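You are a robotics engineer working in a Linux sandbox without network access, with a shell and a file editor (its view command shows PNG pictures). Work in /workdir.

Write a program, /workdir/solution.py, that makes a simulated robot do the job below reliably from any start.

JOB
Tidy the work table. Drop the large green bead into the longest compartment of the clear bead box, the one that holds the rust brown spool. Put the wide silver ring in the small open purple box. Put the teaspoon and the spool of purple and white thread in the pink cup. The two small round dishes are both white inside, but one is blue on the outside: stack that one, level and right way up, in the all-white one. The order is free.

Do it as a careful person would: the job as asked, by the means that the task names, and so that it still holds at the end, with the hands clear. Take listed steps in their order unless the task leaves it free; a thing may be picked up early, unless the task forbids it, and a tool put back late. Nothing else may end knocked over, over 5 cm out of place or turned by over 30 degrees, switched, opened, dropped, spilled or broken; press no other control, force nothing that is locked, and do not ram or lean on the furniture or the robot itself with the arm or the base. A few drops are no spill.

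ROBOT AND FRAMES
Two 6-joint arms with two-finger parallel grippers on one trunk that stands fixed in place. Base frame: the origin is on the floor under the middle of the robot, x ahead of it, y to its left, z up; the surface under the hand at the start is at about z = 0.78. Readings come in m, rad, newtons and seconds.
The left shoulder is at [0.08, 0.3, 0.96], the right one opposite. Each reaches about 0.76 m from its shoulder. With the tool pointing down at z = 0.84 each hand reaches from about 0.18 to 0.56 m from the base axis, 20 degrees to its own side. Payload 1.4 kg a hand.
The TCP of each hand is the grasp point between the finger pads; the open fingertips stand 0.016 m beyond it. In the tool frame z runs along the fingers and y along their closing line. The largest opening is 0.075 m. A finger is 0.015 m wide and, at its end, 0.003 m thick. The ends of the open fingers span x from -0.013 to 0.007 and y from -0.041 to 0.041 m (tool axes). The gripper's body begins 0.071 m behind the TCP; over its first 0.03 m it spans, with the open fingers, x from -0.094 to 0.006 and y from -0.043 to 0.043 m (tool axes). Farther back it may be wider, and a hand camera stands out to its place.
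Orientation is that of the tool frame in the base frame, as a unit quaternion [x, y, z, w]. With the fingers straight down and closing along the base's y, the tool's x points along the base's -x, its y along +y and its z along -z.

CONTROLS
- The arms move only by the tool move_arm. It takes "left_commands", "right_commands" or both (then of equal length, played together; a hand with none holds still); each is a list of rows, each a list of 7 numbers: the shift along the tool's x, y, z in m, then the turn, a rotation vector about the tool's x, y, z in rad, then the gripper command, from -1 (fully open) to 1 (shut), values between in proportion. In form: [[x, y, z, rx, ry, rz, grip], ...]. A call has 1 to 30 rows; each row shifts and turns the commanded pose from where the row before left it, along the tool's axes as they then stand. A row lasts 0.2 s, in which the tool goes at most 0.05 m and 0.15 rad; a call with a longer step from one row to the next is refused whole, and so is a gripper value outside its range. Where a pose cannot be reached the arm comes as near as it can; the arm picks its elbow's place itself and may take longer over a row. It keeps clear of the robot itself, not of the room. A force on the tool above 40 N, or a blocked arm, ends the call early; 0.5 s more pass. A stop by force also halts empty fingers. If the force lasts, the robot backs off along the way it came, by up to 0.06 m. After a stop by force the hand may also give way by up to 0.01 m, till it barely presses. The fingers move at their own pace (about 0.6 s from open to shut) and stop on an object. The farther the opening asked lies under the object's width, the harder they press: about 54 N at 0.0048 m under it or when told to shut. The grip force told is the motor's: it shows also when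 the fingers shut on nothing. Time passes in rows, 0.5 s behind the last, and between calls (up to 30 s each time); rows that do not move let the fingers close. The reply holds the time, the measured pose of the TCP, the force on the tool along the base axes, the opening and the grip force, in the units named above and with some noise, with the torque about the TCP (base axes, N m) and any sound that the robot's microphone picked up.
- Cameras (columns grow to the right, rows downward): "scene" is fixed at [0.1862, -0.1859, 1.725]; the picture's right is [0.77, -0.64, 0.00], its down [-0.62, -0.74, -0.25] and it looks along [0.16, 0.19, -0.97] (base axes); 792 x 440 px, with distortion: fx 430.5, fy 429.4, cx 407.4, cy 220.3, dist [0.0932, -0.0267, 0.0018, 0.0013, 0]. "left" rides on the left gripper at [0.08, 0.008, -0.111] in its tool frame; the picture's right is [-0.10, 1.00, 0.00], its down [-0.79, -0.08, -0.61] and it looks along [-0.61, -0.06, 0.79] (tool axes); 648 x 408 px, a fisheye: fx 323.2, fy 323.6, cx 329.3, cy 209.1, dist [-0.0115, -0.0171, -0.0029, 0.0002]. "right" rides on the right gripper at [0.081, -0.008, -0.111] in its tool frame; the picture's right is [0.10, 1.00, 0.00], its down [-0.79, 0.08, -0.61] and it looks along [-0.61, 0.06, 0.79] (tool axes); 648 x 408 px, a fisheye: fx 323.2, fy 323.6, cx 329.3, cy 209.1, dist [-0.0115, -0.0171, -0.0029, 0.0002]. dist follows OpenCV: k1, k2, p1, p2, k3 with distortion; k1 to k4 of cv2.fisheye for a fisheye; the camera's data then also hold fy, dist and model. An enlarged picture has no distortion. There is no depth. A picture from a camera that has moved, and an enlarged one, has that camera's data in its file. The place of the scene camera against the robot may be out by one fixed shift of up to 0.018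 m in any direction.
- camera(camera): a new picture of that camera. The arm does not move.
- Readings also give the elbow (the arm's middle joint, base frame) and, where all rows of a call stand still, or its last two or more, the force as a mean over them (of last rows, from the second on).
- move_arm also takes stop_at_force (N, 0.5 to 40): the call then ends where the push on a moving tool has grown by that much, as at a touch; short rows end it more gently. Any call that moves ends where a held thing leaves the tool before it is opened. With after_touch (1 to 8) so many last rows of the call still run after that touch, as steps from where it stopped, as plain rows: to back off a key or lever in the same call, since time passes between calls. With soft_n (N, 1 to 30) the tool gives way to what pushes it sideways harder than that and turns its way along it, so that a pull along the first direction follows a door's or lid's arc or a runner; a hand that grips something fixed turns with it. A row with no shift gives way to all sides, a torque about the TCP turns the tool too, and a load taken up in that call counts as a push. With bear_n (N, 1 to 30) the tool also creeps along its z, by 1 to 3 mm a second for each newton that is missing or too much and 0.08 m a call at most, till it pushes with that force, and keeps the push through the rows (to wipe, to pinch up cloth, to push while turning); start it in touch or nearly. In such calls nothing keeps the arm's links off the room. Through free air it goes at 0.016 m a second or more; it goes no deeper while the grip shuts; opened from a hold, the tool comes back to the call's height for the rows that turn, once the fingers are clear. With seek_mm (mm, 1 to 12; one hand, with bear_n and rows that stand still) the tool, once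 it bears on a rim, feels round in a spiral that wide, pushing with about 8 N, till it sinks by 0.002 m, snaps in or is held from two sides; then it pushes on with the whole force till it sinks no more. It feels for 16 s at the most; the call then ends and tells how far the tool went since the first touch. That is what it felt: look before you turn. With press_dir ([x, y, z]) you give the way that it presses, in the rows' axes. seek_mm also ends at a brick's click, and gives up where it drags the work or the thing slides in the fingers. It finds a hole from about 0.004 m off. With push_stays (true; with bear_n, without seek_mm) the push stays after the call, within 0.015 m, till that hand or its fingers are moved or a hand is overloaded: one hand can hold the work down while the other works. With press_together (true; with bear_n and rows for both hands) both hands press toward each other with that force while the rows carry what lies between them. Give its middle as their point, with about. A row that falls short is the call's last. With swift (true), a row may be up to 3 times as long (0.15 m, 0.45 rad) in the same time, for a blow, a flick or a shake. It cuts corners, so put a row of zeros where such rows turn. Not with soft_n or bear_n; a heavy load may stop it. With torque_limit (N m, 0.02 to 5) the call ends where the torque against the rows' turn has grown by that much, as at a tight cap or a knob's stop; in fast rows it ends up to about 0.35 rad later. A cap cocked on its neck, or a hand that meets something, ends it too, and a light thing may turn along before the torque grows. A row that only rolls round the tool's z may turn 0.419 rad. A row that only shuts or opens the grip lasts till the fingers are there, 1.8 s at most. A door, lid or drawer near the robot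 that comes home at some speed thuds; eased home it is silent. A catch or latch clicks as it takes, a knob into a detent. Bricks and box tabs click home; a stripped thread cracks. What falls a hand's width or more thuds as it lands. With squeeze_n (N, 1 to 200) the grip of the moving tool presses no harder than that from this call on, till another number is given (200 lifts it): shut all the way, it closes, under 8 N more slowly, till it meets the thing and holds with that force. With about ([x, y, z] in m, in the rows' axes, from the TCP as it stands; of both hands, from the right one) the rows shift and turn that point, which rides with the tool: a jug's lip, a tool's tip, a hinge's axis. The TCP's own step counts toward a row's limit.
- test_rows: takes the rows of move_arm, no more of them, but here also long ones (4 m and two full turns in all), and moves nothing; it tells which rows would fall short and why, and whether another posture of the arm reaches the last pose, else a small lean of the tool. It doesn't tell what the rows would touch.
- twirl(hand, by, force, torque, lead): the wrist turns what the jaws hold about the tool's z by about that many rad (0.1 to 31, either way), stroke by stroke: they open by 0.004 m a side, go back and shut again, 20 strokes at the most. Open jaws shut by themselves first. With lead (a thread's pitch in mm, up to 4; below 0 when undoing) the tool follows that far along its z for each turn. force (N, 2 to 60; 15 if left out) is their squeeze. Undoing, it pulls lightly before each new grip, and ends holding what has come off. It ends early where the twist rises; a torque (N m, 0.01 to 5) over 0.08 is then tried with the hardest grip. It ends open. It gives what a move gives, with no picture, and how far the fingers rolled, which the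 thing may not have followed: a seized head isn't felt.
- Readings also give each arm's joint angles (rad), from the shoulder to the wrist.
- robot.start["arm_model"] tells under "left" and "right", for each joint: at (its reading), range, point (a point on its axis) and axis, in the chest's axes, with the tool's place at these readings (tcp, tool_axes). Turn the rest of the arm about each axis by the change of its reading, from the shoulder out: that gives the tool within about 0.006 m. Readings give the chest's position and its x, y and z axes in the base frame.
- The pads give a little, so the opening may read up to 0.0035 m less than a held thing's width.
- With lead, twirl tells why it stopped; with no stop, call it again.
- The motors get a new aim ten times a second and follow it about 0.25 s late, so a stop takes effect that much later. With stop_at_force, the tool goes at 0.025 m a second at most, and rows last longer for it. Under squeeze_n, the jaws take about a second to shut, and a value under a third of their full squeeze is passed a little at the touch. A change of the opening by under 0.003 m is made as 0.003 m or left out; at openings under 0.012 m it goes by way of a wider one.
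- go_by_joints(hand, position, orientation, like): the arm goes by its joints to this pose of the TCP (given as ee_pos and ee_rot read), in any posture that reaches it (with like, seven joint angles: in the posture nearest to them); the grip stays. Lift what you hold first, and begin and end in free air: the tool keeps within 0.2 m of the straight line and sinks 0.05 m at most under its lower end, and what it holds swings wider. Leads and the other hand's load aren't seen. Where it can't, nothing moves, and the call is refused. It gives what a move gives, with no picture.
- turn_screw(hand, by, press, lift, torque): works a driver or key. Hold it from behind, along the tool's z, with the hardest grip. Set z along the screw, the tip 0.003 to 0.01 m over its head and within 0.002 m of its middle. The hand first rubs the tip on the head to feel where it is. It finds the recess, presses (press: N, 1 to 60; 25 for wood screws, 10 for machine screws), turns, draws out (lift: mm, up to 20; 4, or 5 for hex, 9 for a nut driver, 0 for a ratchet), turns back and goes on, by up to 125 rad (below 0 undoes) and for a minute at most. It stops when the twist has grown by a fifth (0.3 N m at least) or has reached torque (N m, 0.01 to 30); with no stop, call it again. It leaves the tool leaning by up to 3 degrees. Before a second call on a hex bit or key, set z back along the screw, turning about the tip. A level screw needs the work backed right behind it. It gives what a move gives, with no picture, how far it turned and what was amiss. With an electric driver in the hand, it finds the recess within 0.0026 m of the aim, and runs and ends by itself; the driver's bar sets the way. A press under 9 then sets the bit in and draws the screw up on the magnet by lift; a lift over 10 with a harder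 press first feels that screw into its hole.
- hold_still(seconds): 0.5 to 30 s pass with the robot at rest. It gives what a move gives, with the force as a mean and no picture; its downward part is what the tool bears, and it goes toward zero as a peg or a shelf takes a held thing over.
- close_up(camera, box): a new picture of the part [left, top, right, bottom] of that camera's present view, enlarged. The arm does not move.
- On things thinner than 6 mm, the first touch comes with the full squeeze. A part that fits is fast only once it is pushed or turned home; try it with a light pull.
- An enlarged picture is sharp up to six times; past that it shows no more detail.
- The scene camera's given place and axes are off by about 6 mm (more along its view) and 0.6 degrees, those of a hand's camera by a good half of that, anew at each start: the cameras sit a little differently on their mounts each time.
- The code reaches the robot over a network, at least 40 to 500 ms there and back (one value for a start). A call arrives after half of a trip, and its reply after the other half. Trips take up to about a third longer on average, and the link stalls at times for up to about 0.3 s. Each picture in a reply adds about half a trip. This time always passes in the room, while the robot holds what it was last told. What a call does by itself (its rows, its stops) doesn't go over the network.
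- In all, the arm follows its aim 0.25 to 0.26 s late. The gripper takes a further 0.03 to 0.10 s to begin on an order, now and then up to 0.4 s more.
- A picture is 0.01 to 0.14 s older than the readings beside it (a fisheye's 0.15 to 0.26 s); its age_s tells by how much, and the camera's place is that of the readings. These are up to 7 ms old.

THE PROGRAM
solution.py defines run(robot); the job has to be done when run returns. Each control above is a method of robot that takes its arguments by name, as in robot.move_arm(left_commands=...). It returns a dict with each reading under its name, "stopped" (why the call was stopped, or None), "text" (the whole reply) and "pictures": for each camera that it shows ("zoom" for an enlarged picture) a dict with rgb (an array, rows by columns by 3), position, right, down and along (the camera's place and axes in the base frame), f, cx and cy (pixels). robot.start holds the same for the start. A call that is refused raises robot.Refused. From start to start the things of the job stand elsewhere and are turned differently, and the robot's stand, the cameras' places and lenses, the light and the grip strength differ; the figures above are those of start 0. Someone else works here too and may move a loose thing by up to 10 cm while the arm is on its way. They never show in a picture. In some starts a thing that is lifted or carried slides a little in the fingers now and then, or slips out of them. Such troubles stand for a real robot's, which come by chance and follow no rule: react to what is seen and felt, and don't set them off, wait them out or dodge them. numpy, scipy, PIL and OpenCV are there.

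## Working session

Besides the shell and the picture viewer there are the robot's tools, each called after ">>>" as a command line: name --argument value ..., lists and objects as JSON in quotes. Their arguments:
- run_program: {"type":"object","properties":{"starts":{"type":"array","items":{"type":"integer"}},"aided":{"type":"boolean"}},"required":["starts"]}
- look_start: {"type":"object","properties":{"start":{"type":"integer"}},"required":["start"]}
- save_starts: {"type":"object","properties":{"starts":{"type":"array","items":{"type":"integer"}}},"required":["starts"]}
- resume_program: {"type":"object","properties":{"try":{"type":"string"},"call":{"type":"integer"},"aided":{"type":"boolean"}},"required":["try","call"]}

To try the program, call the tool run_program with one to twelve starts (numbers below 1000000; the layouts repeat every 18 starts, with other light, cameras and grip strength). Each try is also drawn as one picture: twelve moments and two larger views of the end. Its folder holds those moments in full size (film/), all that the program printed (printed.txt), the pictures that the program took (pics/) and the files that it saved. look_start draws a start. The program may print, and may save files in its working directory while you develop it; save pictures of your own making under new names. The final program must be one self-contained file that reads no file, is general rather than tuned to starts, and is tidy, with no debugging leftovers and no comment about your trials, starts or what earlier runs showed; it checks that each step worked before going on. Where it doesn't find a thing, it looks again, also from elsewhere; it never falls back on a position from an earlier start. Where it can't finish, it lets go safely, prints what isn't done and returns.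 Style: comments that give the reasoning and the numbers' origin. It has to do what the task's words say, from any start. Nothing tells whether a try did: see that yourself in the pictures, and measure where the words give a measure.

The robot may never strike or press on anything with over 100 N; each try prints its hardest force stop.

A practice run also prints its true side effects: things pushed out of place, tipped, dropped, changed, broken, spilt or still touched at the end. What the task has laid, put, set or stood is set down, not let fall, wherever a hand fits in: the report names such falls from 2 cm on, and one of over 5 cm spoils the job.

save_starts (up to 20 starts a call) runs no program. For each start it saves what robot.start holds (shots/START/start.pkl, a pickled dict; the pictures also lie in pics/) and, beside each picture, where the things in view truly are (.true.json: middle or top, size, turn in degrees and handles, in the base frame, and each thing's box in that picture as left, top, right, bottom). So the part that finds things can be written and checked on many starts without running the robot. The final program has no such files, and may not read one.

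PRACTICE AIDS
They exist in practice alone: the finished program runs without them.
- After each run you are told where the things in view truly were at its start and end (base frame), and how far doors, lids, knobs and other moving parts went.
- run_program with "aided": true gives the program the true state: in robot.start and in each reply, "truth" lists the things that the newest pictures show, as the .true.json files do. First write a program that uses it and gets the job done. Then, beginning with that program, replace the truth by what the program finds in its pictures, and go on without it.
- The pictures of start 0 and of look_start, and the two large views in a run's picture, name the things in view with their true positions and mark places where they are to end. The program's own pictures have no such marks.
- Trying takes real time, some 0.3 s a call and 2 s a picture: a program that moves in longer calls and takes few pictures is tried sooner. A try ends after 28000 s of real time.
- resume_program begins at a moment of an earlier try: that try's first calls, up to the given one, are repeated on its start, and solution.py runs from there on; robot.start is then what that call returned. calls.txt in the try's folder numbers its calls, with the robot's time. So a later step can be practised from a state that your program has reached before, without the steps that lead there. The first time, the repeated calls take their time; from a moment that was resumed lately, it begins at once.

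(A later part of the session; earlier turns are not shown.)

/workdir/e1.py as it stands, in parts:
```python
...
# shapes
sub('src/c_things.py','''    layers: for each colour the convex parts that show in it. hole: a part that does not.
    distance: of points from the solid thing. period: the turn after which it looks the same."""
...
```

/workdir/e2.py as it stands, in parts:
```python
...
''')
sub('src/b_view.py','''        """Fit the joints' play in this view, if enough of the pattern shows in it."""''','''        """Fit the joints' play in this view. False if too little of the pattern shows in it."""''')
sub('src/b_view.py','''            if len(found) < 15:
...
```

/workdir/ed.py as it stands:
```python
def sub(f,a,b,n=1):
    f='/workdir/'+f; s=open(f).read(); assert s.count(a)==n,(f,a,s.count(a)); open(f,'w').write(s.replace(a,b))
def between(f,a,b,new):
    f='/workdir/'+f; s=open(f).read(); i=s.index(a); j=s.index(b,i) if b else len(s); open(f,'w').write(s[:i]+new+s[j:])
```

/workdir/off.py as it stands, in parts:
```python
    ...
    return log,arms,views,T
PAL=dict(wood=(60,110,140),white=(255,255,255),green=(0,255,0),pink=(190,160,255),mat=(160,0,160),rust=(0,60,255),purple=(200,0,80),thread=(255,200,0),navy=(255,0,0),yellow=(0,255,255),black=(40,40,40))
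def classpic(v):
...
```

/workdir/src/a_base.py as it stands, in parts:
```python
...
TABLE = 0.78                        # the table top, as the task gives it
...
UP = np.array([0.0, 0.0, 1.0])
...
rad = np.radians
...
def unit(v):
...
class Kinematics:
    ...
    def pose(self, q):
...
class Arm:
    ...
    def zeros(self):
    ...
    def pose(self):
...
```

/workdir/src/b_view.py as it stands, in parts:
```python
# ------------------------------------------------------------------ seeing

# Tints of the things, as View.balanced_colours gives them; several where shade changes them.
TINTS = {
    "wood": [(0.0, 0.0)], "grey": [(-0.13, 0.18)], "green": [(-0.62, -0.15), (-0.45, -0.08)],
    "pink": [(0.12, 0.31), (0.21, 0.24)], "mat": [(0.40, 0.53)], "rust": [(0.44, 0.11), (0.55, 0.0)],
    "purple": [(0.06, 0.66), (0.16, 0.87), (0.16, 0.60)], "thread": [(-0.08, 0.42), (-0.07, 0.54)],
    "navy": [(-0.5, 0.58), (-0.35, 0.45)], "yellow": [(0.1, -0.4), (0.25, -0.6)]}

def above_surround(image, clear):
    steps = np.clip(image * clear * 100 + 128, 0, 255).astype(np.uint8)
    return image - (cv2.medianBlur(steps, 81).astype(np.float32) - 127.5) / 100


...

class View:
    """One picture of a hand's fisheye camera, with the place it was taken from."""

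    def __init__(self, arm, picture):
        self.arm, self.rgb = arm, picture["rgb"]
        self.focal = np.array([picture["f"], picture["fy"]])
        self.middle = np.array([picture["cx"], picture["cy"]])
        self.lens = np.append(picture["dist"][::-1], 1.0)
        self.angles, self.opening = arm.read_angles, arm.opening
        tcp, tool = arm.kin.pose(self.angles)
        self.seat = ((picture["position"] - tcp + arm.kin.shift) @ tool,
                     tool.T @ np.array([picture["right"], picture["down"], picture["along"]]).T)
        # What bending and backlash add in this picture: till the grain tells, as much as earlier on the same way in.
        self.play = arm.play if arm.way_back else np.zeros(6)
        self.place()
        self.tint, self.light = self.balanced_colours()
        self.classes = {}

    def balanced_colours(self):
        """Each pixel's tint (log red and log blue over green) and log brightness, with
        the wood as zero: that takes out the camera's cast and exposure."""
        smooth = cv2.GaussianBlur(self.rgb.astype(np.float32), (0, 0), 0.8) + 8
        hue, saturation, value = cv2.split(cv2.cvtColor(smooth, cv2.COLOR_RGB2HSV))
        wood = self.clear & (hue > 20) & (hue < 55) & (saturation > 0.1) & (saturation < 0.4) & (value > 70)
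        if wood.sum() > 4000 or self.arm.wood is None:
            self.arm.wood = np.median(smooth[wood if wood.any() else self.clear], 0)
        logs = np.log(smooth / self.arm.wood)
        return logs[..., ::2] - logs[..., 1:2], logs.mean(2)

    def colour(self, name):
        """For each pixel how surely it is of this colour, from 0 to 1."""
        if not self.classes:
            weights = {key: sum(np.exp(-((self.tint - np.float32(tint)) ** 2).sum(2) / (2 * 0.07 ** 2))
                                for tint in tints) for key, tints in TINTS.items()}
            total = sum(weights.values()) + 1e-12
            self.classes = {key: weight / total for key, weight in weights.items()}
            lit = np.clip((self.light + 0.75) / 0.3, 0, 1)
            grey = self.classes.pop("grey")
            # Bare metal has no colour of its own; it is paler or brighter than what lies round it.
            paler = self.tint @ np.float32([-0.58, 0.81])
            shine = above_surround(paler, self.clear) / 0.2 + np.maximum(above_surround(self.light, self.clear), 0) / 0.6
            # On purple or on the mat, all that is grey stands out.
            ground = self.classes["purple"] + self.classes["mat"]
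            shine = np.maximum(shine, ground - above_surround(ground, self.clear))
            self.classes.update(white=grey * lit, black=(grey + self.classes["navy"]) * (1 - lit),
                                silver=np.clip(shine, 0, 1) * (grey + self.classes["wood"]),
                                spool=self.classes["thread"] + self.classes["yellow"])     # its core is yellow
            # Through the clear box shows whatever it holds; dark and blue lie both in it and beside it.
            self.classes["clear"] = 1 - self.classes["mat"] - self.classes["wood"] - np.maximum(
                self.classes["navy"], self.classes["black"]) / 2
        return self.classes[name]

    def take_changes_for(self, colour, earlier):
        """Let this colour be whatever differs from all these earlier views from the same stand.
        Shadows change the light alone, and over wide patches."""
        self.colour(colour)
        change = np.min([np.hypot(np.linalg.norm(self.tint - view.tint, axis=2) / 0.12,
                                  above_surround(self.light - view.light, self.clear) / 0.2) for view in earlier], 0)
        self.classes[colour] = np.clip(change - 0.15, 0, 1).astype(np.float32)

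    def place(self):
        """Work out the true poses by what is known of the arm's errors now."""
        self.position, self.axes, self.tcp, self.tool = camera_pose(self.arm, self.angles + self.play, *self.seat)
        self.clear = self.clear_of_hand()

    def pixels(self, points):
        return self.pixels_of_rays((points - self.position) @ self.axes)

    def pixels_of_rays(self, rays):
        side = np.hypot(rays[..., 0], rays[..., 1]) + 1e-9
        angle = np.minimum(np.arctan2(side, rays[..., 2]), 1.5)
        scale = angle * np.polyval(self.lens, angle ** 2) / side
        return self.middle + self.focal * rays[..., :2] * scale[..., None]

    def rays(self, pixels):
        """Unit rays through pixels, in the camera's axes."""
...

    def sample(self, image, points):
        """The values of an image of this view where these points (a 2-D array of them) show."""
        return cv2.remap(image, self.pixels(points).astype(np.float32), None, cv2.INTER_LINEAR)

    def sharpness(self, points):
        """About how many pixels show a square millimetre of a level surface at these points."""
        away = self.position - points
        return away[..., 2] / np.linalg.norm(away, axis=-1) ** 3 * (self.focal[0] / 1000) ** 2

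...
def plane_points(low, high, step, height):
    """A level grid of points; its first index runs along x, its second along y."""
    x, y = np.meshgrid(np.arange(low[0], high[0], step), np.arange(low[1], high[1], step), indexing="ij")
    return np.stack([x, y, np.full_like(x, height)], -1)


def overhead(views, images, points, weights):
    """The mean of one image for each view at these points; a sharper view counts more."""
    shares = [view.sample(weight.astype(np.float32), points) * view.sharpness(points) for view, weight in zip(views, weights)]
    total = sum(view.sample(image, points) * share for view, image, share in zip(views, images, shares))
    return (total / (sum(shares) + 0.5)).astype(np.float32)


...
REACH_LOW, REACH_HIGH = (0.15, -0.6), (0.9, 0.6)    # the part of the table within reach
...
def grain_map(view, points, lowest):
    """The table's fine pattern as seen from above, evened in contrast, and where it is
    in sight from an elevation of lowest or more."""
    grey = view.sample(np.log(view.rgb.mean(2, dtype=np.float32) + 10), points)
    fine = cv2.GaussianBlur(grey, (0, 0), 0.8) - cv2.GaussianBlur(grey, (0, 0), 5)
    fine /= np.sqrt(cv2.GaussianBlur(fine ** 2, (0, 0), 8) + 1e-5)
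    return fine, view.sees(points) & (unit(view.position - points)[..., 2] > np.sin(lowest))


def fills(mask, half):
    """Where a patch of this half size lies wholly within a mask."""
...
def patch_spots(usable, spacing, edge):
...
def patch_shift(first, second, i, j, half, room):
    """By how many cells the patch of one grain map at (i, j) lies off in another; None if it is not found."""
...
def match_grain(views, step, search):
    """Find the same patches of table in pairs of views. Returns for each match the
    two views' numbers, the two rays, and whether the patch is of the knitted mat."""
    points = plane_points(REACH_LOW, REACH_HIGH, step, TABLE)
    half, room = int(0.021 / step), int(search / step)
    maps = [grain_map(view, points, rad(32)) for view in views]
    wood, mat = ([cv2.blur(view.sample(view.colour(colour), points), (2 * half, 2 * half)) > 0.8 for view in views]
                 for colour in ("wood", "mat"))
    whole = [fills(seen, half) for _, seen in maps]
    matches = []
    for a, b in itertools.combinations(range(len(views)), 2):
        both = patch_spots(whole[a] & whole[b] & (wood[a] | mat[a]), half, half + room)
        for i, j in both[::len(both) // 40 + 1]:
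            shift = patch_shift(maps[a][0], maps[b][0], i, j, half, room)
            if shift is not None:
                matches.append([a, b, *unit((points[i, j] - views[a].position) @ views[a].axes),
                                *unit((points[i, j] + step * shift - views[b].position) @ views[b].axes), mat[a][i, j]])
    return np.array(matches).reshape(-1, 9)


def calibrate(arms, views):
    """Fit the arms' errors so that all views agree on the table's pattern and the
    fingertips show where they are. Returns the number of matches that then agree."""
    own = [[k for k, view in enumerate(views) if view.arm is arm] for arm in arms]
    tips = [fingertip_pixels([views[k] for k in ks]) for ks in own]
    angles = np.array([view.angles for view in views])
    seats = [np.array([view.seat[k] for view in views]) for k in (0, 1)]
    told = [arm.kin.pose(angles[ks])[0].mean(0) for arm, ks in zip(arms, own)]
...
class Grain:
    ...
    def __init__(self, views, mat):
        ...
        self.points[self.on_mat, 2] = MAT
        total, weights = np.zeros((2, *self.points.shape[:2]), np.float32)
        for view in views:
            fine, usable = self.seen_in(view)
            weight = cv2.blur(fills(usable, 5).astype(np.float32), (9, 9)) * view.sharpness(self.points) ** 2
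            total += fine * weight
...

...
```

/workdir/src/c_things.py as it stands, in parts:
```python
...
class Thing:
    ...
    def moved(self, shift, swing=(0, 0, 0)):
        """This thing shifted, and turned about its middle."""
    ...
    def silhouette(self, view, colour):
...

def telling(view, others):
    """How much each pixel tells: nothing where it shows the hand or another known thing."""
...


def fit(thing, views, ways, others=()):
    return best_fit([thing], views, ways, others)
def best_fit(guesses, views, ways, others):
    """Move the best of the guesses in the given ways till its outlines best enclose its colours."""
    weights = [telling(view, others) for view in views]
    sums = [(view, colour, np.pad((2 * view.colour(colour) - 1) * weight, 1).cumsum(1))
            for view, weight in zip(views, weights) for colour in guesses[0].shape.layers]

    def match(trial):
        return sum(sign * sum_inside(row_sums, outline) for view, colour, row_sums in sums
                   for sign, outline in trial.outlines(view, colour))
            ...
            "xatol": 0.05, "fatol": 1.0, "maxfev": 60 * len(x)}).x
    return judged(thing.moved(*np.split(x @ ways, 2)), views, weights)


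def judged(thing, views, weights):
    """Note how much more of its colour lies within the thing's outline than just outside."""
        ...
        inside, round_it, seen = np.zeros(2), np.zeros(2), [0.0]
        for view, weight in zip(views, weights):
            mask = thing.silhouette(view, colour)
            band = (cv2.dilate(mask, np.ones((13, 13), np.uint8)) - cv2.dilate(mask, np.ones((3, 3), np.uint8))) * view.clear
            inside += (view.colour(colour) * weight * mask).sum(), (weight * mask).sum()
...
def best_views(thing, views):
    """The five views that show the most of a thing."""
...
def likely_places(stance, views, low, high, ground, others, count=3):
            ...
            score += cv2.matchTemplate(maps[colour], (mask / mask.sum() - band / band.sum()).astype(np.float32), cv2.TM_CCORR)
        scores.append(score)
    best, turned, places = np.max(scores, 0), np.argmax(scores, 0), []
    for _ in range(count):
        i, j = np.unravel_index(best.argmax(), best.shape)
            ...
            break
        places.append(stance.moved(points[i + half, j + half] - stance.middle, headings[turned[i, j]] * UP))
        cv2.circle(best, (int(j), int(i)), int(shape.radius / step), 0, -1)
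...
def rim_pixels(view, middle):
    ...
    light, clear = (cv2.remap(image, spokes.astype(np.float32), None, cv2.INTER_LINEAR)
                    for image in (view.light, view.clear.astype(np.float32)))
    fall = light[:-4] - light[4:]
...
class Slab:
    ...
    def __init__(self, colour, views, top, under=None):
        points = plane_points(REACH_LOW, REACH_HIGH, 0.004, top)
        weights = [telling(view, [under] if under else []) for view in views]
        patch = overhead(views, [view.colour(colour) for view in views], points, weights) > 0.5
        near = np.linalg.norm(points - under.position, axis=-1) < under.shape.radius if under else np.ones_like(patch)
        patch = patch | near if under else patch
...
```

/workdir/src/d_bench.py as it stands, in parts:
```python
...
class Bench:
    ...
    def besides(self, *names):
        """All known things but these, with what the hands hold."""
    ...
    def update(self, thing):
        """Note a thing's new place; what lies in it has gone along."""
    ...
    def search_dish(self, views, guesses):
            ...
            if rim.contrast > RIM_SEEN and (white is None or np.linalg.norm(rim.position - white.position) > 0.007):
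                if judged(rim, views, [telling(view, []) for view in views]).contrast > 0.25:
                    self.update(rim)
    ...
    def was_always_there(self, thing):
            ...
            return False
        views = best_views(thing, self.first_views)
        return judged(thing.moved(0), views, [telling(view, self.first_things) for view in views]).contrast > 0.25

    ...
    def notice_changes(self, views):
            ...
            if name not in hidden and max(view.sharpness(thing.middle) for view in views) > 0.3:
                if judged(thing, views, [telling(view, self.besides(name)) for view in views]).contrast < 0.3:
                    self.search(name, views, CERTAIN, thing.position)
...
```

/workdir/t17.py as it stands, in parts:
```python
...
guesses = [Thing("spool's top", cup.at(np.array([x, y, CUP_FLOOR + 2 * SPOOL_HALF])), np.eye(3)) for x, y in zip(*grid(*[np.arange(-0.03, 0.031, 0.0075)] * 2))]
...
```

```bash
cd /workdir && grep -n "\.tint\|\.light\|\.classes\|balanced_colours" src/*.py off.py dev/*.py | grep -v "^src/b_view.py:[4-8][0-9]:" ; python3 - <<'EOF'
from ed import *
between('src/b_view.py','class View:','    def place(self):','''class View:
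    """One picture of a hand's fisheye camera, with the place it was taken from."""

    def __init__(self, arm, picture):
        self.arm, self.rgb = arm, picture["rgb"]
        self.focal = np.float32([picture["f"], picture["fy"]])
        self.middle = np.float32([picture["cx"], picture["cy"]])
        self.lens = np.float32([*picture["dist"][::-1], 1.0])
        self.angles, self.opening = arm.read_angles, arm.opening
        tcp, tool = arm.kin.pose(self.angles)
        self.seat = ((picture["position"] - tcp + arm.kin.shift) @ tool,
                     tool.T @ np.array([picture["right"], picture["down"], picture["along"]]).T)
        # What bending and backlash add in this picture: till the grain tells, as much as earlier on the same way in.
        self.play = arm.play if arm.way_back else np.zeros(6)
        self.place()
        smooth = self.smooth()
        hue, saturation, value = cv2.split(cv2.cvtColor(smooth, cv2.COLOR_RGB2HSV))
        wood = self.clear & (hue > 20) & (hue < 55) & (saturation > 0.1) & (saturation < 0.4) & (value > 70)
        if wood.sum() > 4000 or arm.wood is None:
            arm.wood = np.median(smooth[wood if wood.any() else self.clear], 0)
        self.wood = arm.wood
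        self.classes = {}           # for each colour a picture of bytes, to spare memory

    def smooth(self):
        return cv2.GaussianBlur(self.rgb.astype(np.float32), (0, 0), 0.8) + 8

    def tint_and_light(self):
        """Each pixel's tint (log red and log blue over green) and log brightness, with
        the wood as zero: that takes out the camera's cast and exposure."""
        logs = np.log(self.smooth() / self.wood)
        return logs[..., ::2] - logs[..., 1:2], logs.mean(2)

    def colour(self, name):
        """For each pixel how surely it is of this colour, from 0 to 1."""
        if name not in self.classes:
            self.classes = {**self.classify(), **self.classes}
        return self.classes[name] / np.float32(255)

    def classify(self):
        tint, light = self.tint_and_light()
        weights = {key: sum(np.exp(-((tint - np.float32(one)) ** 2).sum(2) / (2 * 0.07 ** 2)) for one in tints)
                   for key, tints in TINTS.items()}
        total = sum(weights.values()) + 1e-12
        share = {key: weight / total for key, weight in weights.items()}
        grey, lit = share.pop("grey"), np.clip((light + 0.75) / 0.3, 0, 1)
        # Bare metal has no colour of its own; it is paler or brighter than what lies round it.
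        paler = tint @ np.float32([-0.58, 0.81])
        shine = above_surround(paler, self.clear) / 0.2 + np.maximum(above_surround(light, self.clear), 0) / 0.6
        # On purple or on the mat, all that is grey stands out.
        ground = share["purple"] + share["mat"]
        shine = np.maximum(shine, ground - above_surround(ground, self.clear))
        share.update(white=grey * lit, black=(grey + share["navy"]) * (1 - lit), silver=np.clip(shine, 0, 1) * (grey + share["wood"]),
                     spool=share.pop("thread") + share["yellow"])       # its core is yellow
        # Through the clear box shows whatever it holds; dark and blue lie both in it and beside it.
        share["clear"] = 1 - share["mat"] - share["wood"] - np.maximum(share["navy"], share["black"]) / 2
        return {key: as_bytes(image) for key, image in share.items()}

    def take_changes_for(self, colour, earlier):
        """Let this colour be whatever differs from all these earlier views from the same stand.
        Shadows change the light alone, and over wide patches."""
        tint, light = self.tint_and_light()
        change = np.min([np.hypot(np.linalg.norm(tint - old_tint, axis=2) / 0.12, above_surround(light - old_light, self.clear) / 0.2)
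                         for old_tint, old_light in map(View.tint_and_light, earlier)], 0)
        self.classes[colour] = as_bytes(change - 0.15)

''')
sub('src/b_view.py','as View.balanced_colours gives','as View.tint_and_light gives')
sub('src/b_view.py','''def above_surround(''','''def as_bytes(image):
    return (np.clip(image, 0, 1) * 255 + 0.5).astype(np.uint8)


def above_surround(''')
sub('src/b_view.py','''        return self.pixels_of_rays((points - self.position) @ self.axes)''','''        return self.pixels_of_rays(self.towards(points) @ self.axes.astype(points.dtype))''')
sub('src/b_view.py','''    def pixels(self, points):''','''    def towards(self, points):
        return points - self.position.astype(points.dtype)      # large grids stay in single precision

    def pixels(self, points):''')
sub('src/b_view.py','''        away = self.position - points
        return away[..., 2] / np.linalg.norm(away, axis=-1) ** 3''','''        rays = self.towards(points)
        return -rays[..., 2] / np.linalg.norm(rays, axis=-1) ** 3''')
sub('src/b_view.py','''    return np.stack([x, y, np.full_like(x, height)], -1)
''','''    return np.stack([x, y, np.full_like(x, height)], -1, dtype=np.float32)
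''')
sub('src/b_view.py','''(unit(view.position - points)[..., 2] > np.sin(lowest))''','''(-unit(view.towards(points))[..., 2] > np.sin(lowest))''')
sub('src/c_things.py','(view.light, view.clear','(view.tint_and_light()[1], view.clear')
between('src/b_view.py','''    points = plane_points(REACH_LOW, REACH_HIGH, step, TABLE)
    half, room''','def calibrate','''    def mapped(view):   # its grain, where a patch of wood or mat is wholly in sight, and where it is of the mat
        fine, seen = grain_map(view, points, rad(32))
        wood, mat = (cv2.blur(view.sample(view.colour(colour), points), (2 * half, 2 * half)) > 0.8 for colour in ("wood", "mat"))
        return fine, (fills(seen, half) * (1 + (wood | mat) + mat)).astype(np.uint8)

''')
EOF
sed -n '/^def grain_map/,/^def calibrate/p' src/b_view.py
```

```text
src/b_view.py:3:# Tints of the things, as View.balanced_colours gives them; several where shade changes them.
src/b_view.py:37:        self.tint, self.light = self.balanced_colours()
src/b_view.py:38:        self.classes = {}
src/c_things.py:298:                    for image in (view.light, view.clear.astype(np.float32)))
src/d_bench.py:121:            view.classes.clear()            # they fill much memory and are seldom needed again
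def grain_map(view, points, lowest):
    """The table's fine pattern as seen from above, evened in contrast, and where it is
    in sight from an elevation of lowest or more."""
    grey = view.sample(np.log(view.rgb.mean(2, dtype=np.float32) + 10), points)
    fine = cv2.GaussianBlur(grey, (0, 0), 0.8) - cv2.GaussianBlur(grey, (0, 0), 5)
    fine /= np.sqrt(cv2.GaussianBlur(fine ** 2, (0, 0), 8) + 1e-5)
    return fine, view.sees(points) & (-unit(view.towards(points))[..., 2] > np.sin(lowest))


def fills(mask, half):
    """Where a patch of this half size lies wholly within a mask."""
    return cv2.erode(mask.astype(np.uint8), np.ones((2 * half, 2 * half), np.uint8)) > 0


def patch_spots(usable, spacing, edge):
    spots = np.zeros_like(usable)
    spots[edge:-edge:spacing, edge:-edge:spacing] = True
    return np.argwhere(spots & usable)


def patch_shift(first, second, i, j, half, room):
    """By how many cells the patch of one grain map at (i, j) lies off in another; None if it is not found."""
    edge = half + room
    fit = cv2.matchTemplate(second[i - edge:i + edge, j - edge:j + edge],
                            first[i - half:i + half, j - half:j + half], cv2.TM_CCOEFF_NORMED)
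    _, best, _, (column, row) = cv2.minMaxLoc(fit)
    if best < 0.55 or not (0 < row < 2 * room and 0 < column < 2 * room):
        return None
    return np.array([row - room + peak_offset(fit[row - 1:row + 2, column]),
                     column - room + peak_offset(fit[row, column - 1:column + 2]), 0])


def peak_offset(three):
    return 0.5 * (three[0] - three[2]) / min(three[0] - 2 * three[1] + three[2], -1e-6)


def softened(gaps):
    """Gaps, in units of their noise, so weighed that wrong matches count little.
    Neighbouring patches overlap, so each counts half."""
    size = (gaps ** 2).sum(1, keepdims=True) + 1e-9
    return (0.5 * gaps * np.sqrt(np.log1p(size) / size)).ravel()


def match_grain(views, step, search):
    """Find the same patches of table in pairs of views. Returns for each match the
    two views' numbers, the two rays, and whether the patch is of the knitted mat."""
    def mapped(view):   # its grain, where a patch of wood or mat is wholly in sight, and where it is of the mat
        fine, seen = grain_map(view, points, rad(32))
        wood, mat = (cv2.blur(view.sample(view.colour(colour), points), (2 * half, 2 * half)) > 0.8 for colour in ("wood", "mat"))
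        return fine, (fills(seen, half) * (1 + (wood | mat) + mat)).astype(np.uint8)

def calibrate(arms, views):
```

```bash
cd /workdir && python3 - <<'EOF'
from ed import *
between('src/b_view.py','    def mapped(view):','def calibrate','''    def mapped(view):   # its grain, where a patch is wholly in sight, and where that is of wood and of the mat
        fine, seen = grain_map(view, points, rad(32))
        return as_bytes(fine / 8 + 0.5), fills(seen, half), *(
            cv2.blur(view.sample(view.colour(colour), points), (2 * half, 2 * half)) > 0.8 for colour in ("wood", "mat"))

    points = plane_points(REACH_LOW, REACH_HIGH, step, TABLE)
    half, room = int(0.021 / step), int(search / step)
    grain, whole, wood, mat = zip(*map(mapped, views))
    matches = []
    for a, b in itertools.combinations(range(len(views)), 2):
        both = patch_spots(whole[a] & whole[b] & (wood[a] | mat[a]), half, half + room)
        for i, j in both[::len(both) // 40 + 1]:
            shift = patch_shift(grain[a], grain[b], i, j, half, room)
            if shift is not None:
                matches.append([a, b, *unit((points[i, j] - views[a].position) @ views[a].axes),
                                *unit((points[i, j] + step * shift - views[b].position) @ views[b].axes), mat[a][i, j]])
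    return np.array(matches).reshape(-1, 9)


''')
sub('src/b_view.py','''    x, y = np.meshgrid(np.arange(low[0], high[0], step), np.arange(low[1], high[1], step), indexing="ij")
    return np.stack([x, y, np.full_like(x, height)], -1, dtype=np.float32)''','''    x, y = np.meshgrid(*[np.arange(low[k], high[k], step).astype(np.float32) for k in (0, 1)], indexing="ij")
    return np.stack([x, y, np.full_like(x, height)], -1)''')
sub('off.py','thread=(255,200,0)','spool=(255,200,0)')
EOF
python3 mem.py runs/028_start66
```

```text
base now 92 peak 92
views now 126 peak 137
cal 2870 now 276 peak 365 16.414513335
stock now 315 peak 453 29.717060732
cup (-0.5 -0.9 -0.0|0 c0.87 s1.00)
purple box (-1.4 0.3 -0.0|-0 c0.88 s1.00)
bead box (-2.3 1.1 -0.0|0 c0.79 s1.00)
bead (-1.9 0.5 0.0|0 c0.98 s1.00)
spool (-1.6 -0.6 0.0|1 c0.86 s1.00)
white dish (-1.2 -0.5 0.0|0 c0.91 s1.00)
blue dish (-1.3 -0.5 1.7|0 c0.90 s1.00)
spoon (-2.4 0.5 -0.0|-0 c0.67 s1.00)
ring (-2.4 0.4 0.0|0 c0.66 s1.00)
bead -3.3000000000000007 now 315 peak 453
ring -1.9019356953698878 now 315 peak 453
blue dish 11.0 now 315 peak 453
spool -17.158196294269928 now 316 peak 453
```

```bash
cd /workdir && python3 - <<'EOF'
from ed import *
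between('src/b_view.py','def overhead(','# -------','''def overhead(views, colour, points, others):
    """The views' mean for a colour at these points; a sharper view counts more."""
    total, shares = 0, 0.5
    for view in views:
        share = view.sample(view.telling(others), points) * view.sharpness(points)
        total, shares = total + view.sample(view.colour(colour), points) * share, shares + share
    return (total / shares).astype(np.float32)


''')
sub('src/b_view.py','''    def sample(self, image, points):''','''    def telling(self, others):
        """How much each pixel tells: nothing where it shows the hand or one of these known things."""
        weight = self.clear.astype(np.float32)
        for other in others:
            for colour in other.shape.layers:
                weight *= 1 - other.silhouette(self, colour) * self.colour(colour)
        return weight

    def sample(self, image, points):''')
between('src/c_things.py','def telling(','def fit(','')
sub('src/c_things.py','''    weights = [telling(view, others) for view in views]
    maps = {colour: overhead(views, [view.colour(colour) for view in views], points, weights) for colour in shape.layers}
    headings = np.arange(0, shape.period + 1e-6, 0.006 / shape.radius)
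    scores = []
    for heading in headings:
''','''    maps = {colour: overhead(views, colour, points, others) for colour in shape.layers}
    best, headings, places = -np.inf, 0.0, []
    for heading in np.arange(0, shape.period + 1e-6, 0.006 / shape.radius):
''')
sub('src/c_things.py','''        scores.append(score)
    best, turned, places = np.max(scores, 0), np.argmax(scores, 0), []
''','''        best, headings = np.maximum(best, score), np.where(score > best, heading, headings)
''')
sub('src/c_things.py','headings[turned[i, j]] * UP','headings[i, j] * UP')
sub('src/c_things.py','''        weights = [telling(view, [under] if under else []) for view in views]
        patch = overhead(views, [view.colour(colour) for view in views], points, weights) > 0.5
''','''        patch = overhead(views, colour, points, [under] if under else []) > 0.5
''')
sub('src/c_things.py','''    weights = [telling(view, others) for view in views]
    sums = [(view, colour, np.pad((2 * view.colour(colour) - 1) * weight, 1).cumsum(1))
            for view, weight in zip(views, weights) for colour in guesses[0].shape.layers]
''','''    sums = [(view, colour, np.pad((2 * view.colour(colour) - 1) * view.telling(others), 1).cumsum(1))
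            for view in views for colour in guesses[0].shape.layers]
''')
sub('src/c_things.py','''    return judged(thing.moved(*np.split(x @ ways, 2)), views, weights)''','''    return judged(thing.moved(*np.split(x @ ways, 2)), views, others)''')
sub('src/c_things.py','def judged(thing, views, weights):','def judged(thing, views, others=()):')
sub('src/c_things.py','''        for view, weight in zip(views, weights):
            mask = thing.silhouette(view, colour)
''','''        for view in views:
            mask, weight = thing.silhouette(view, colour), view.telling(others)
''')
sub('src/d_bench.py','judged(rim, views, [telling(view, []) for view in views])','judged(rim, views)')
sub('src/d_bench.py','''        views = best_views(thing, self.first_views)
        return judged(thing.moved(0), views, [telling(view, self.first_things) for view in views]).contrast > 0.25''','''        return judged(thing.moved(0), best_views(thing, self.first_views), self.first_things).contrast > 0.25''')
sub('src/d_bench.py','judged(thing, views, [telling(view, self.besides(name)) for view in views])','judged(thing, views, self.besides(name))')
EOF
grep -n "telling" src/*.py; python3 mem.py runs/028_start66
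```

```text
src/b_view.py:139:    def telling(self, others):
src/b_view.py:174:        share = view.sample(view.telling(others), points) * view.sharpness(points)
src/c_things.py:193:    sums = [(view, colour, np.pad((2 * view.colour(colour) - 1) * view.telling(others), 1).cumsum(1))
src/c_things.py:217:            mask, weight = thing.silhouette(view, colour), view.telling(others)
base now 92 peak 92
views now 126 peak 137
cal 2870 now 276 peak 365 15.712557774999999
stock now 299 peak 365 27.525348102000002
cup (-0.5 -0.9 -0.0|0 c0.87 s1.00)
purple box (-1.4 0.3 -0.0|-0 c0.88 s1.00)
bead box (-2.3 1.1 -0.0|0 c0.79 s1.00)
bead (-1.9 0.5 0.0|0 c0.98 s1.00)
spool (-1.6 -0.6 0.0|1 c0.86 s1.00)
white dish (-1.2 -0.5 0.0|0 c0.91 s1.00)
blue dish (-1.3 -0.5 1.7|0 c0.90 s1.00)
spoon (-2.4 0.5 -0.0|-0 c0.67 s1.00)
ring (-2.4 0.4 0.0|0 c0.66 s1.00)
bead -3.3000000000000007 now 300 peak 365
ring -1.9019356953698878 now 300 peak 365
blue dish 11.0 now 300 peak 365
spool -17.158196294269928 now 301 peak 365
```

```bash
cd /workdir && ls && wc -l src/*.py && cat build.sh && cat src/a_base.py
```

```text
__pycache__
bb_test.py
build.sh
calfit.py
common.py
dev
e1.py
e2.py
ed.py
fric.py
fric2.py
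hold2.py
hold3.py
hold4.py
hold_test.py
jl.py
lg.py
mem.py
mont.py
off.py
pics
plan_test.py
pnp.py
reach_test.py
reg.py
runs
self1.py
self2.py
shots
show.py
slides.py
solution.py
src
src_bak_018
src_bak_025
src_v1
src_v2
start0
t1.py
t10.py
t11.py
t12.py
t13.py
t14.py
t15.py
t16.py
t17.py
t18.py
t19.py
t2.py
t20.py
t21.py
t22.py
t23.py
t24.py
t25.py
t26.py
t27.py
t28.py
t3.py
t30.py
t31.py
t32.py
t33.py
t34.py
t35.py
t36.py
t4.py
t5.py
t6.py
t7.py
t8.py
t9.py
t_box.py
t_dish.py
tv.sh
v
   351 src/a_base.py
   364 src/b_view.py
   327 src/c_things.py
   385 src/d_bench.py
   426 src/e_jobs.py
   239 src/f_work.py
    84 src/k0.py
  2176 total
#!/bin/bash
# usage: build.sh [dev tail]   -> solution.py
cd /workdir
cat src/a_base.py src/b_view.py $(ls src/[c-j]_*.py 2>/dev/null) > solution.py
if [ -n "$1" ]; then cat dev/log.py "$@" >> solution.py; fi
python3 -m py_compile solution.py && wc -l solution.py
"""Tidy the bead table with two arms and their hand cameras.

The arms' readings are off by several degrees, so the program first looks at the
table from a number of postures and works out the joints' true zeros from the
grain of the wood. The same pictures show where the things stand. Each thing is
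then looked at again from close by before it is taken, and so is its goal before
it is let go; what has moved or slipped meanwhile is found and taken anew.

Lengths are in metres, angles in radians, places in the base frame. A pose is a
pair (TCP, tool axes as columns). Sizes of things were measured in pictures.
"""
import contextlib
import itertools

import cv2
import numpy as np
from scipy.ndimage import distance_transform_edt, map_coordinates
from scipy.optimize import least_squares, minimize
from scipy.spatial import ConvexHull
from scipy.spatial.distance import cdist
from scipy.spatial.transform import Rotation

TABLE = 0.78                        # the table top, as the task gives it
MAT = TABLE + 0.004                 # the top of the knitted mat on it
UP = np.array([0.0, 0.0, 1.0])
DOWN_AXES = np.diag([-1.0, 1.0, -1.0])   # fingers down, camera toward the robot
FULL_OPENING = 0.075
TIP = 0.016                         # the fingertips stand this far beyond the TCP
rad = np.radians


class Setback(Exception):
    """A step did not work out; it is begun again after a fresh look."""


MISHAPS = (Setback, ValueError, cv2.error)      # the last two: a fit that breaks down on an odd picture


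# ------------------------------------------------------------------ geometry

def unit(v):
    return v / np.linalg.norm(v, axis=-1, keepdims=True)


def wrap(angle):
    return (angle + np.pi) % (2 * np.pi) - np.pi


def turn(vector):
    return Rotation.from_rotvec(vector).as_matrix()


def turn_between(a, b):
    """Rotation vector, in the base frame, that takes the axes a to the axes b."""
    return Rotation.from_matrix(b @ np.swapaxes(a, -1, -2)).as_rotvec()


def heading_of(v):
    return np.arctan2(v[..., 1], v[..., 0])


def level(heading):
    """The level unit vector with this heading."""
    return np.stack([np.cos(heading), np.sin(heading), np.zeros_like(heading)], -1)


def tool_axes(heading, tilt=0.0, roll=0.0):
    """Fingers leaning by tilt from straight down toward heading. With no roll they
    close level and the camera is on the side away from heading: low for a tilt
    above zero, high for one below."""
    angles = np.stack(np.broadcast_arrays(heading, -np.asarray(tilt), -np.asarray(roll)), -1)
    return Rotation.from_euler("ZYZ", angles).as_matrix() @ DOWN_AXES


def apply(axes, v):
    return np.einsum("...ij,...j->...i", axes, v)


def grid(*ranges):
    """Every combination of the given values, one array for each range."""
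    return [g.ravel() for g in np.meshgrid(*ranges, indexing="ij")]


class Kinematics:
    """One arm in closed form: a turn about the vertical, three parallel pitch
    joints, then yaw and roll about one point. Works on whole arrays of postures."""

    JOINTS = [0, 1, 3, 4, 5, 6]     # the third of the seven readings is no joint

    def __init__(self, model, chest, sign):
        points = np.array(model["point"])[self.JOINTS] + chest
        at = np.array(model["at"])[self.JOINTS]
        roll_axis = unit(np.array(model["axis"][6]))
        base, shoulder, elbow, wrist, yaw_point, roll_point = points
        hub = roll_point + roll_axis * ((yaw_point - roll_point) @ roll_axis)
        self.sign = sign            # the right arm (-1) mirrors the left (+1)
        self.limits = np.array(model["range"])[self.JOINTS]
        self.base = np.array([base[0], base[1], shoulder[2]])
        self.neck, self.upper, self.fore, self.link = (
            np.linalg.norm(b - a) for a, b in
            ((self.base, shoulder), (shoulder, elbow), (elbow, wrist), (wrist, hub)))
        self.bend = at[1] + at[2] - np.arccos((wrist - elbow)[2] / self.fore)
        self.hub_to_tcp = np.array(model["tool_axes"]) @ (model["tcp"] + chest - hub)
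        self.shift = np.zeros(3)    # where the whole arm truly stands, less where it is said to

    def chain(self, q):
        """Elbow, wrist, the hub of yaw and roll, TCP and tool axes at the angles q."""
        q = np.moveaxis(q, -1, 0)
        azimuth, pitch = -self.sign * q[0], q[1] + q[2] + q[3]
        out = level(azimuth)

        def limb(length, angle):
            return length * (np.sin(angle)[..., None] * out + np.cos(angle)[..., None] * UP)

        elbow = self.base + self.shift + self.neck * out + limb(self.upper, q[1])
        wrist = elbow + limb(self.fore, q[1] + q[2] - self.bend)
        hub = wrist + limb(self.link, pitch)
        hand = np.stack([pitch - np.pi, self.sign * (q[4] - np.pi / 2), self.sign * q[5]], -1)
        axes = turn(azimuth[..., None] * UP) @ Rotation.from_euler("YXZ", hand).as_matrix() @ DOWN_AXES
        return elbow, wrist, hub, hub + axes @ self.hub_to_tcp, axes

    def pose(self, q):
        return self.chain(q)[3:]

    def solve(self, tcp, axes):
        """The angles for a pose, elbow up; NaN where it is out of reach."""
        hub = tcp - axes @ self.hub_to_tcp - self.base - self.shift
        azimuth = heading_of(hub)
        m = turn(-azimuth[..., None] * UP) @ axes @ DOWN_AXES
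        pitch = np.arctan2(m[..., 0, 2], m[..., 2, 2]) + np.pi
        yaw = -np.arcsin(np.clip(m[..., 1, 2], -1, 1))
        roll = np.arctan2(m[..., 1, 0], m[..., 1, 1])
        out = np.hypot(hub[..., 0], hub[..., 1]) - self.neck - self.link * np.sin(pitch)
        up = hub[..., 2] - self.link * np.cos(pitch)
        cos = (out ** 2 + up ** 2 - self.upper ** 2 - self.fore ** 2) / (2 * self.upper * self.fore)
        fold = np.where(np.abs(cos) < 1, np.arccos(np.clip(cos, -1, 1)), np.nan)
        lift = np.arctan2(out, up) - np.arctan2(self.fore * np.sin(fold), self.upper + self.fore * cos)
        elbow = fold + self.bend
        return np.stack([-self.sign * azimuth, lift, elbow, wrap(pitch - lift - elbow),
                         np.pi / 2 + self.sign * yaw, self.sign * roll], -1)

    def slack(self, q):
        """How far the nearest joint is from its end. An elbow 0.35 rad from straight counts
        as one, since the hand is slow to settle there and lies far from where it is read."""
        room = np.minimum(q - self.limits[:, 0], self.limits[:, 1] - q).min(-1)
        return np.nan_to_num(np.minimum(room, (q[..., 2] - self.bend - 0.35) / 2), nan=-1.0)


# A finger in tool axes, as sections (z, least x, thickness): its edge on the
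# camera's side runs straight at x = FINGER_FRONT, the other slants at 45 degrees.
FINGER = np.array([[TIP, -0.006, 0.003], [-0.013, -0.033, 0.007],
                   [-0.035, -0.053, 0.015], [-0.060, -0.097, 0.025]])
FINGER_FRONT = 0.006
# The rest of the hand as balls (x, y, z, radius): the rail, the motor, the camera.
HAND_BALLS = np.array(
    [[x, y, -0.076, 0.016] for x in (-0.082, -0.057, -0.033, -0.008) for y in (-0.03, 0.0, 0.03)]
    + [[-0.044, 0.0, z, 0.032] for z in (-0.105, -0.135)]
    + [[-0.084, 0.0, -0.1, 0.016], [0.02, 0.0, -0.122, 0.012], [0.05, 0.0, -0.122, 0.012],
       [0.087, 0.0, -0.12, 0.026]])


def finger_points(opening, side, depths):
    """Points round one finger's sections at these depths (tool axes)."""
    back = np.interp(-depths, -FINGER[:, 0], FINGER[:, 1])
    thick = np.interp(-depths, -FINGER[:, 0], FINGER[:, 2])
    return np.concatenate([
        np.stack([back + (FINGER_FRONT - back) * a, side * (opening / 2 + thick * b), depths], -1)
        for a in (0.0, 0.33, 0.67, 1.0) for b in (0.0, 1.0)])


def finger_slices(opening):
    depths = np.linspace(TIP, -0.062, 9)
    return [finger_points(opening, side, depths[k:k + 2]) for side in (-1, 1) for k in range(8)]


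# ------------------------------------------------------------------ moving

# How far each joint trails its command while it turns, measured on slow moves; the
# shoulder's figure is for each metre of reach, since its friction grows with its load.
TRAILING = np.array([0.0035, 0.029, 0.006, 0.006, 0.0055, 0.005])
STILL = np.zeros(6)


class Arm:
    """One arm. Poses given to it and read from it are true ones: the readings
    with the joints' zero errors taken out."""

    def __init__(self, robot, name, readings):
        self.robot, self.name, self.readings = robot, name, readings
        self.sign = 1 if name == "left" else -1
        self.kin = Kinematics(robot.start["arm_model"][name],
                              np.array(robot.start["chest position"]), self.sign)
        self.offsets = np.zeros(6)  # true angles less read angles, on the whole
        self.play = np.zeros(6)     # what bending and backlash add to that just now
        self.grain = None           # the map of the table that tells the play
        self.mount = np.zeros(6)    # the camera's turn and shift on its mount, tool axes
        self.wood = None            # the table's colour in this hand's camera
        self.aim = self.read_angles  # where the joints are meant to be, as read
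        self.sag = np.zeros(6)      # by how much the command has to lead them, friction apart
        self.command = self.aim     # the angles of the pose that was last commanded
        self.asked_opening = FULL_OPENING
        self.held = None            # the thing in the fingers, posed in tool axes
        self.taken_at = None        # the pose in which it was taken, and how it was held then
        self.way_back = []          # while the hand is down among things: the TCPs it came by
        self.ahead = []             # the postures that it is about to go through
        self.shunned = []           # postures that have not served, each with what its like costs from now on

    @property
    def zeros(self):
        return self.offsets + self.play

    @property
    def read_angles(self):
        return np.array(self.readings[self.name + "_joint angles"])[Kinematics.JOINTS]

    @property
    def angles(self):
        return self.read_angles + self.zeros

    @property
    def intended(self):
        return self.aim + self.zeros

    @property
    def pose(self):
        return self.kin.pose(self.angles)

    @property
    def miss(self):
        """From the TCP to where it is meant to be."""
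        return self.kin.pose(self.intended)[0] - self.pose[0]

    @property
    def opening(self):
        return self.readings[self.name + "_opening"]

    def carried(self):
        return self.held.out_of(*self.pose)

    def slack(self, q):
        return np.minimum(self.kin.slack(q), self.kin.slack(q - self.zeros))

    def dislike(self, postures):
        return sum(np.where(np.abs(postures - posture).max(-1) < 0.2, cost, 0) for posture, cost in self.shunned)

    def rows(self, tcps, axes):
        """Rows that lead the commanded pose through these poses."""
        tcp, tool = self.kin.pose(self.command)
        tcps, axes = np.vstack([tcp, tcps]), np.concatenate([tool[None], axes])
        return (np.stack([np.diff(tcps, axis=0), turn_between(axes[:-1], axes[1:])], 1) @ axes[:-1]).reshape(-1, 6)

    def commands(self, rows):
        grip = float(np.clip(1 - 2 * self.asked_opening / FULL_OPENING, -1, 1))
        return {self.name + "_commands": [[*map(float, row), grip] for row in rows]}

    def allows(self, postures):
        """Whether the robot would go through these true postures; it has its own idea of keeping clear of itself."""
        rows = self.rows(*self.kin.pose(postures - self.zeros + self.sag))
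        try:
            return "fall short" not in self.robot.test_rows(**self.commands(rows))["text"]
        except self.robot.Refused:
            return False

    def send(self, rows, **options):
        """Play rows; a stop or a row that falls short is a setback."""
        for first in range(0, len(rows), 30):
            try:
                reply = self.robot.move_arm(**self.commands(rows[first:first + 30]), **options)
            except self.robot.Refused as refusal:
                raise Setback(f"the {self.name} arm refused a move: {refusal}") from None
            self.readings.update(reply)
            if reply["stopped"] or "out of reach" in reply["text"]:
                self.aim = self.command = self.read_angles      # the robot goes on from where the arm is
                raise Setback(f"the {self.name} arm was stopped: {reply['stopped'] or 'out of reach'}")

    def follow(self, path, speed=0.2, push=0.03):
        """Go through a row of true postures. The command leads each joint by its sag, and by
        its friction the way it has to turn. What is then missing is added to the sag, but
        push at most, since each millimetre of it presses a newton on anything in the way."""
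        path = path - self.zeros
        last_leg = path[-1] - (self.read_angles if len(path) < 12 else path[-10])
        friction = TRAILING * [1, np.hypot(*(self.kin.pose(path[-1])[0] - self.kin.base)[:2]), 1, 1, 1, 1]
        trail = friction * np.clip(last_leg / 0.004, -1, 1)
        commanded = np.vstack([self.command, path + self.sag + trail])
        self.send([*self.rows(*paced(*self.kin.pose(commanded), speed)), STILL])    # the still row lets the arm arrive
        self.aim, self.command = path[-1], commanded[-1]
        missing = self.aim - self.read_angles
        # A joint that was not asked to turn tells of its sag only if friction cannot explain the miss.
        unexplained = missing + trail - np.clip(missing + trail, -friction, friction)
        change = 0.8 * np.where(np.abs(last_leg) > 0.004, missing, unexplained)
        size = np.linalg.norm(self.kin.pose(self.aim + change)[0] - self.kin.pose(self.aim)[0])
        self.sag = self.sag + change * min(1, push / (size + 1e-9))

    def slide(self, tcp, axes=None, speed=0.06, push=0.008):
        """Go straight to a nearby pose."""
        start, start_axes = self.kin.pose(self.intended)
        swing = np.zeros(3) if axes is None else turn_between(start_axes, axes)
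        part = np.linspace(0, 1, int(max(np.linalg.norm(tcp - start) / 0.01, np.linalg.norm(swing) / 0.05)) + 2)[:, None]
        path = self.kin.solve(start + part * (tcp - start), turn(part * swing) @ start_axes)
        if self.slack(path[1:]).min() < min(-0.03, self.slack(self.intended)):
            raise Setback(f"the {self.name} arm cannot reach along its way")
        self.follow(path, speed, push)

    def advance(self, tcp, axes, speed=0.05):
        """Go on to a pose down among the things. Friction leaves the TCP up to a centimetre off, which
        is made good; False if it stays off, since then something is in the way."""
        self.way_back.append(self.kin.pose(self.intended)[0])
        self.slide(tcp, axes, speed, 0.004)
        for close_enough in (0.002, 0.002, 0.004):
            if close_enough < np.linalg.norm(self.miss) < 0.012:
                self.follow(self.intended[None], push=0.003)
        return np.linalg.norm(self.miss) < 0.007

    def come_out(self):
        while self.way_back:
            self.slide(self.way_back[-1])
            self.way_back.pop()

    def set_opening(self, opening, squeeze=200):
        self.asked_opening = opening
        self.send([STILL], squeeze_n=squeeze)

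    def look(self):
        """A picture, placed by the table's grain. If that is not found in it, the hand may not yet have been at rest."""
        for pause in ([], [STILL] * 4):
            self.send(pause)
            view = View(self, self.robot.camera(camera=self.name)["pictures"][self.name])
            if self.grain is None or self.grain.locate(view):
                break
        self.play = view.play
        return view


def paced(tcps, axes, speed):
    """One pose for each row of a move at about speed (m/s) from the first of these poses through the rest."""
    shifts, turns = np.diff(tcps, axis=0), turn_between(axes[:-1], axes[1:])
    # A row lasts 0.2 s and may turn by 0.15 rad; slow moves turn slowly too.
    cost = np.maximum(np.linalg.norm(shifts, axis=1) / (0.2 * speed), np.linalg.norm(turns, axis=1) / min(0.14, speed))
    marks = np.concatenate([[0], np.cumsum(cost + 1e-9)])
    steps = np.ones(int(np.ceil(marks[-1])) + (marks[-1] > 2))
    if marks[-1] > 2:               # half steps at both ends keep the soft arm from swinging
        steps[[0, -1]] = 0.5
    at = np.interp(np.cumsum(steps) / steps.sum() * marks[-1], marks, np.arange(len(marks)))
    k = np.minimum(at.astype(int), len(shifts) - 1)
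    return tcps[k] + (at - k)[:, None] * shifts[k], turn((at - k)[:, None] * turns[k]) @ axes[k]


def joint_path(start, end):
    return np.linspace(start, end, int(np.abs(end - start).max() / 0.03) + 2)
```

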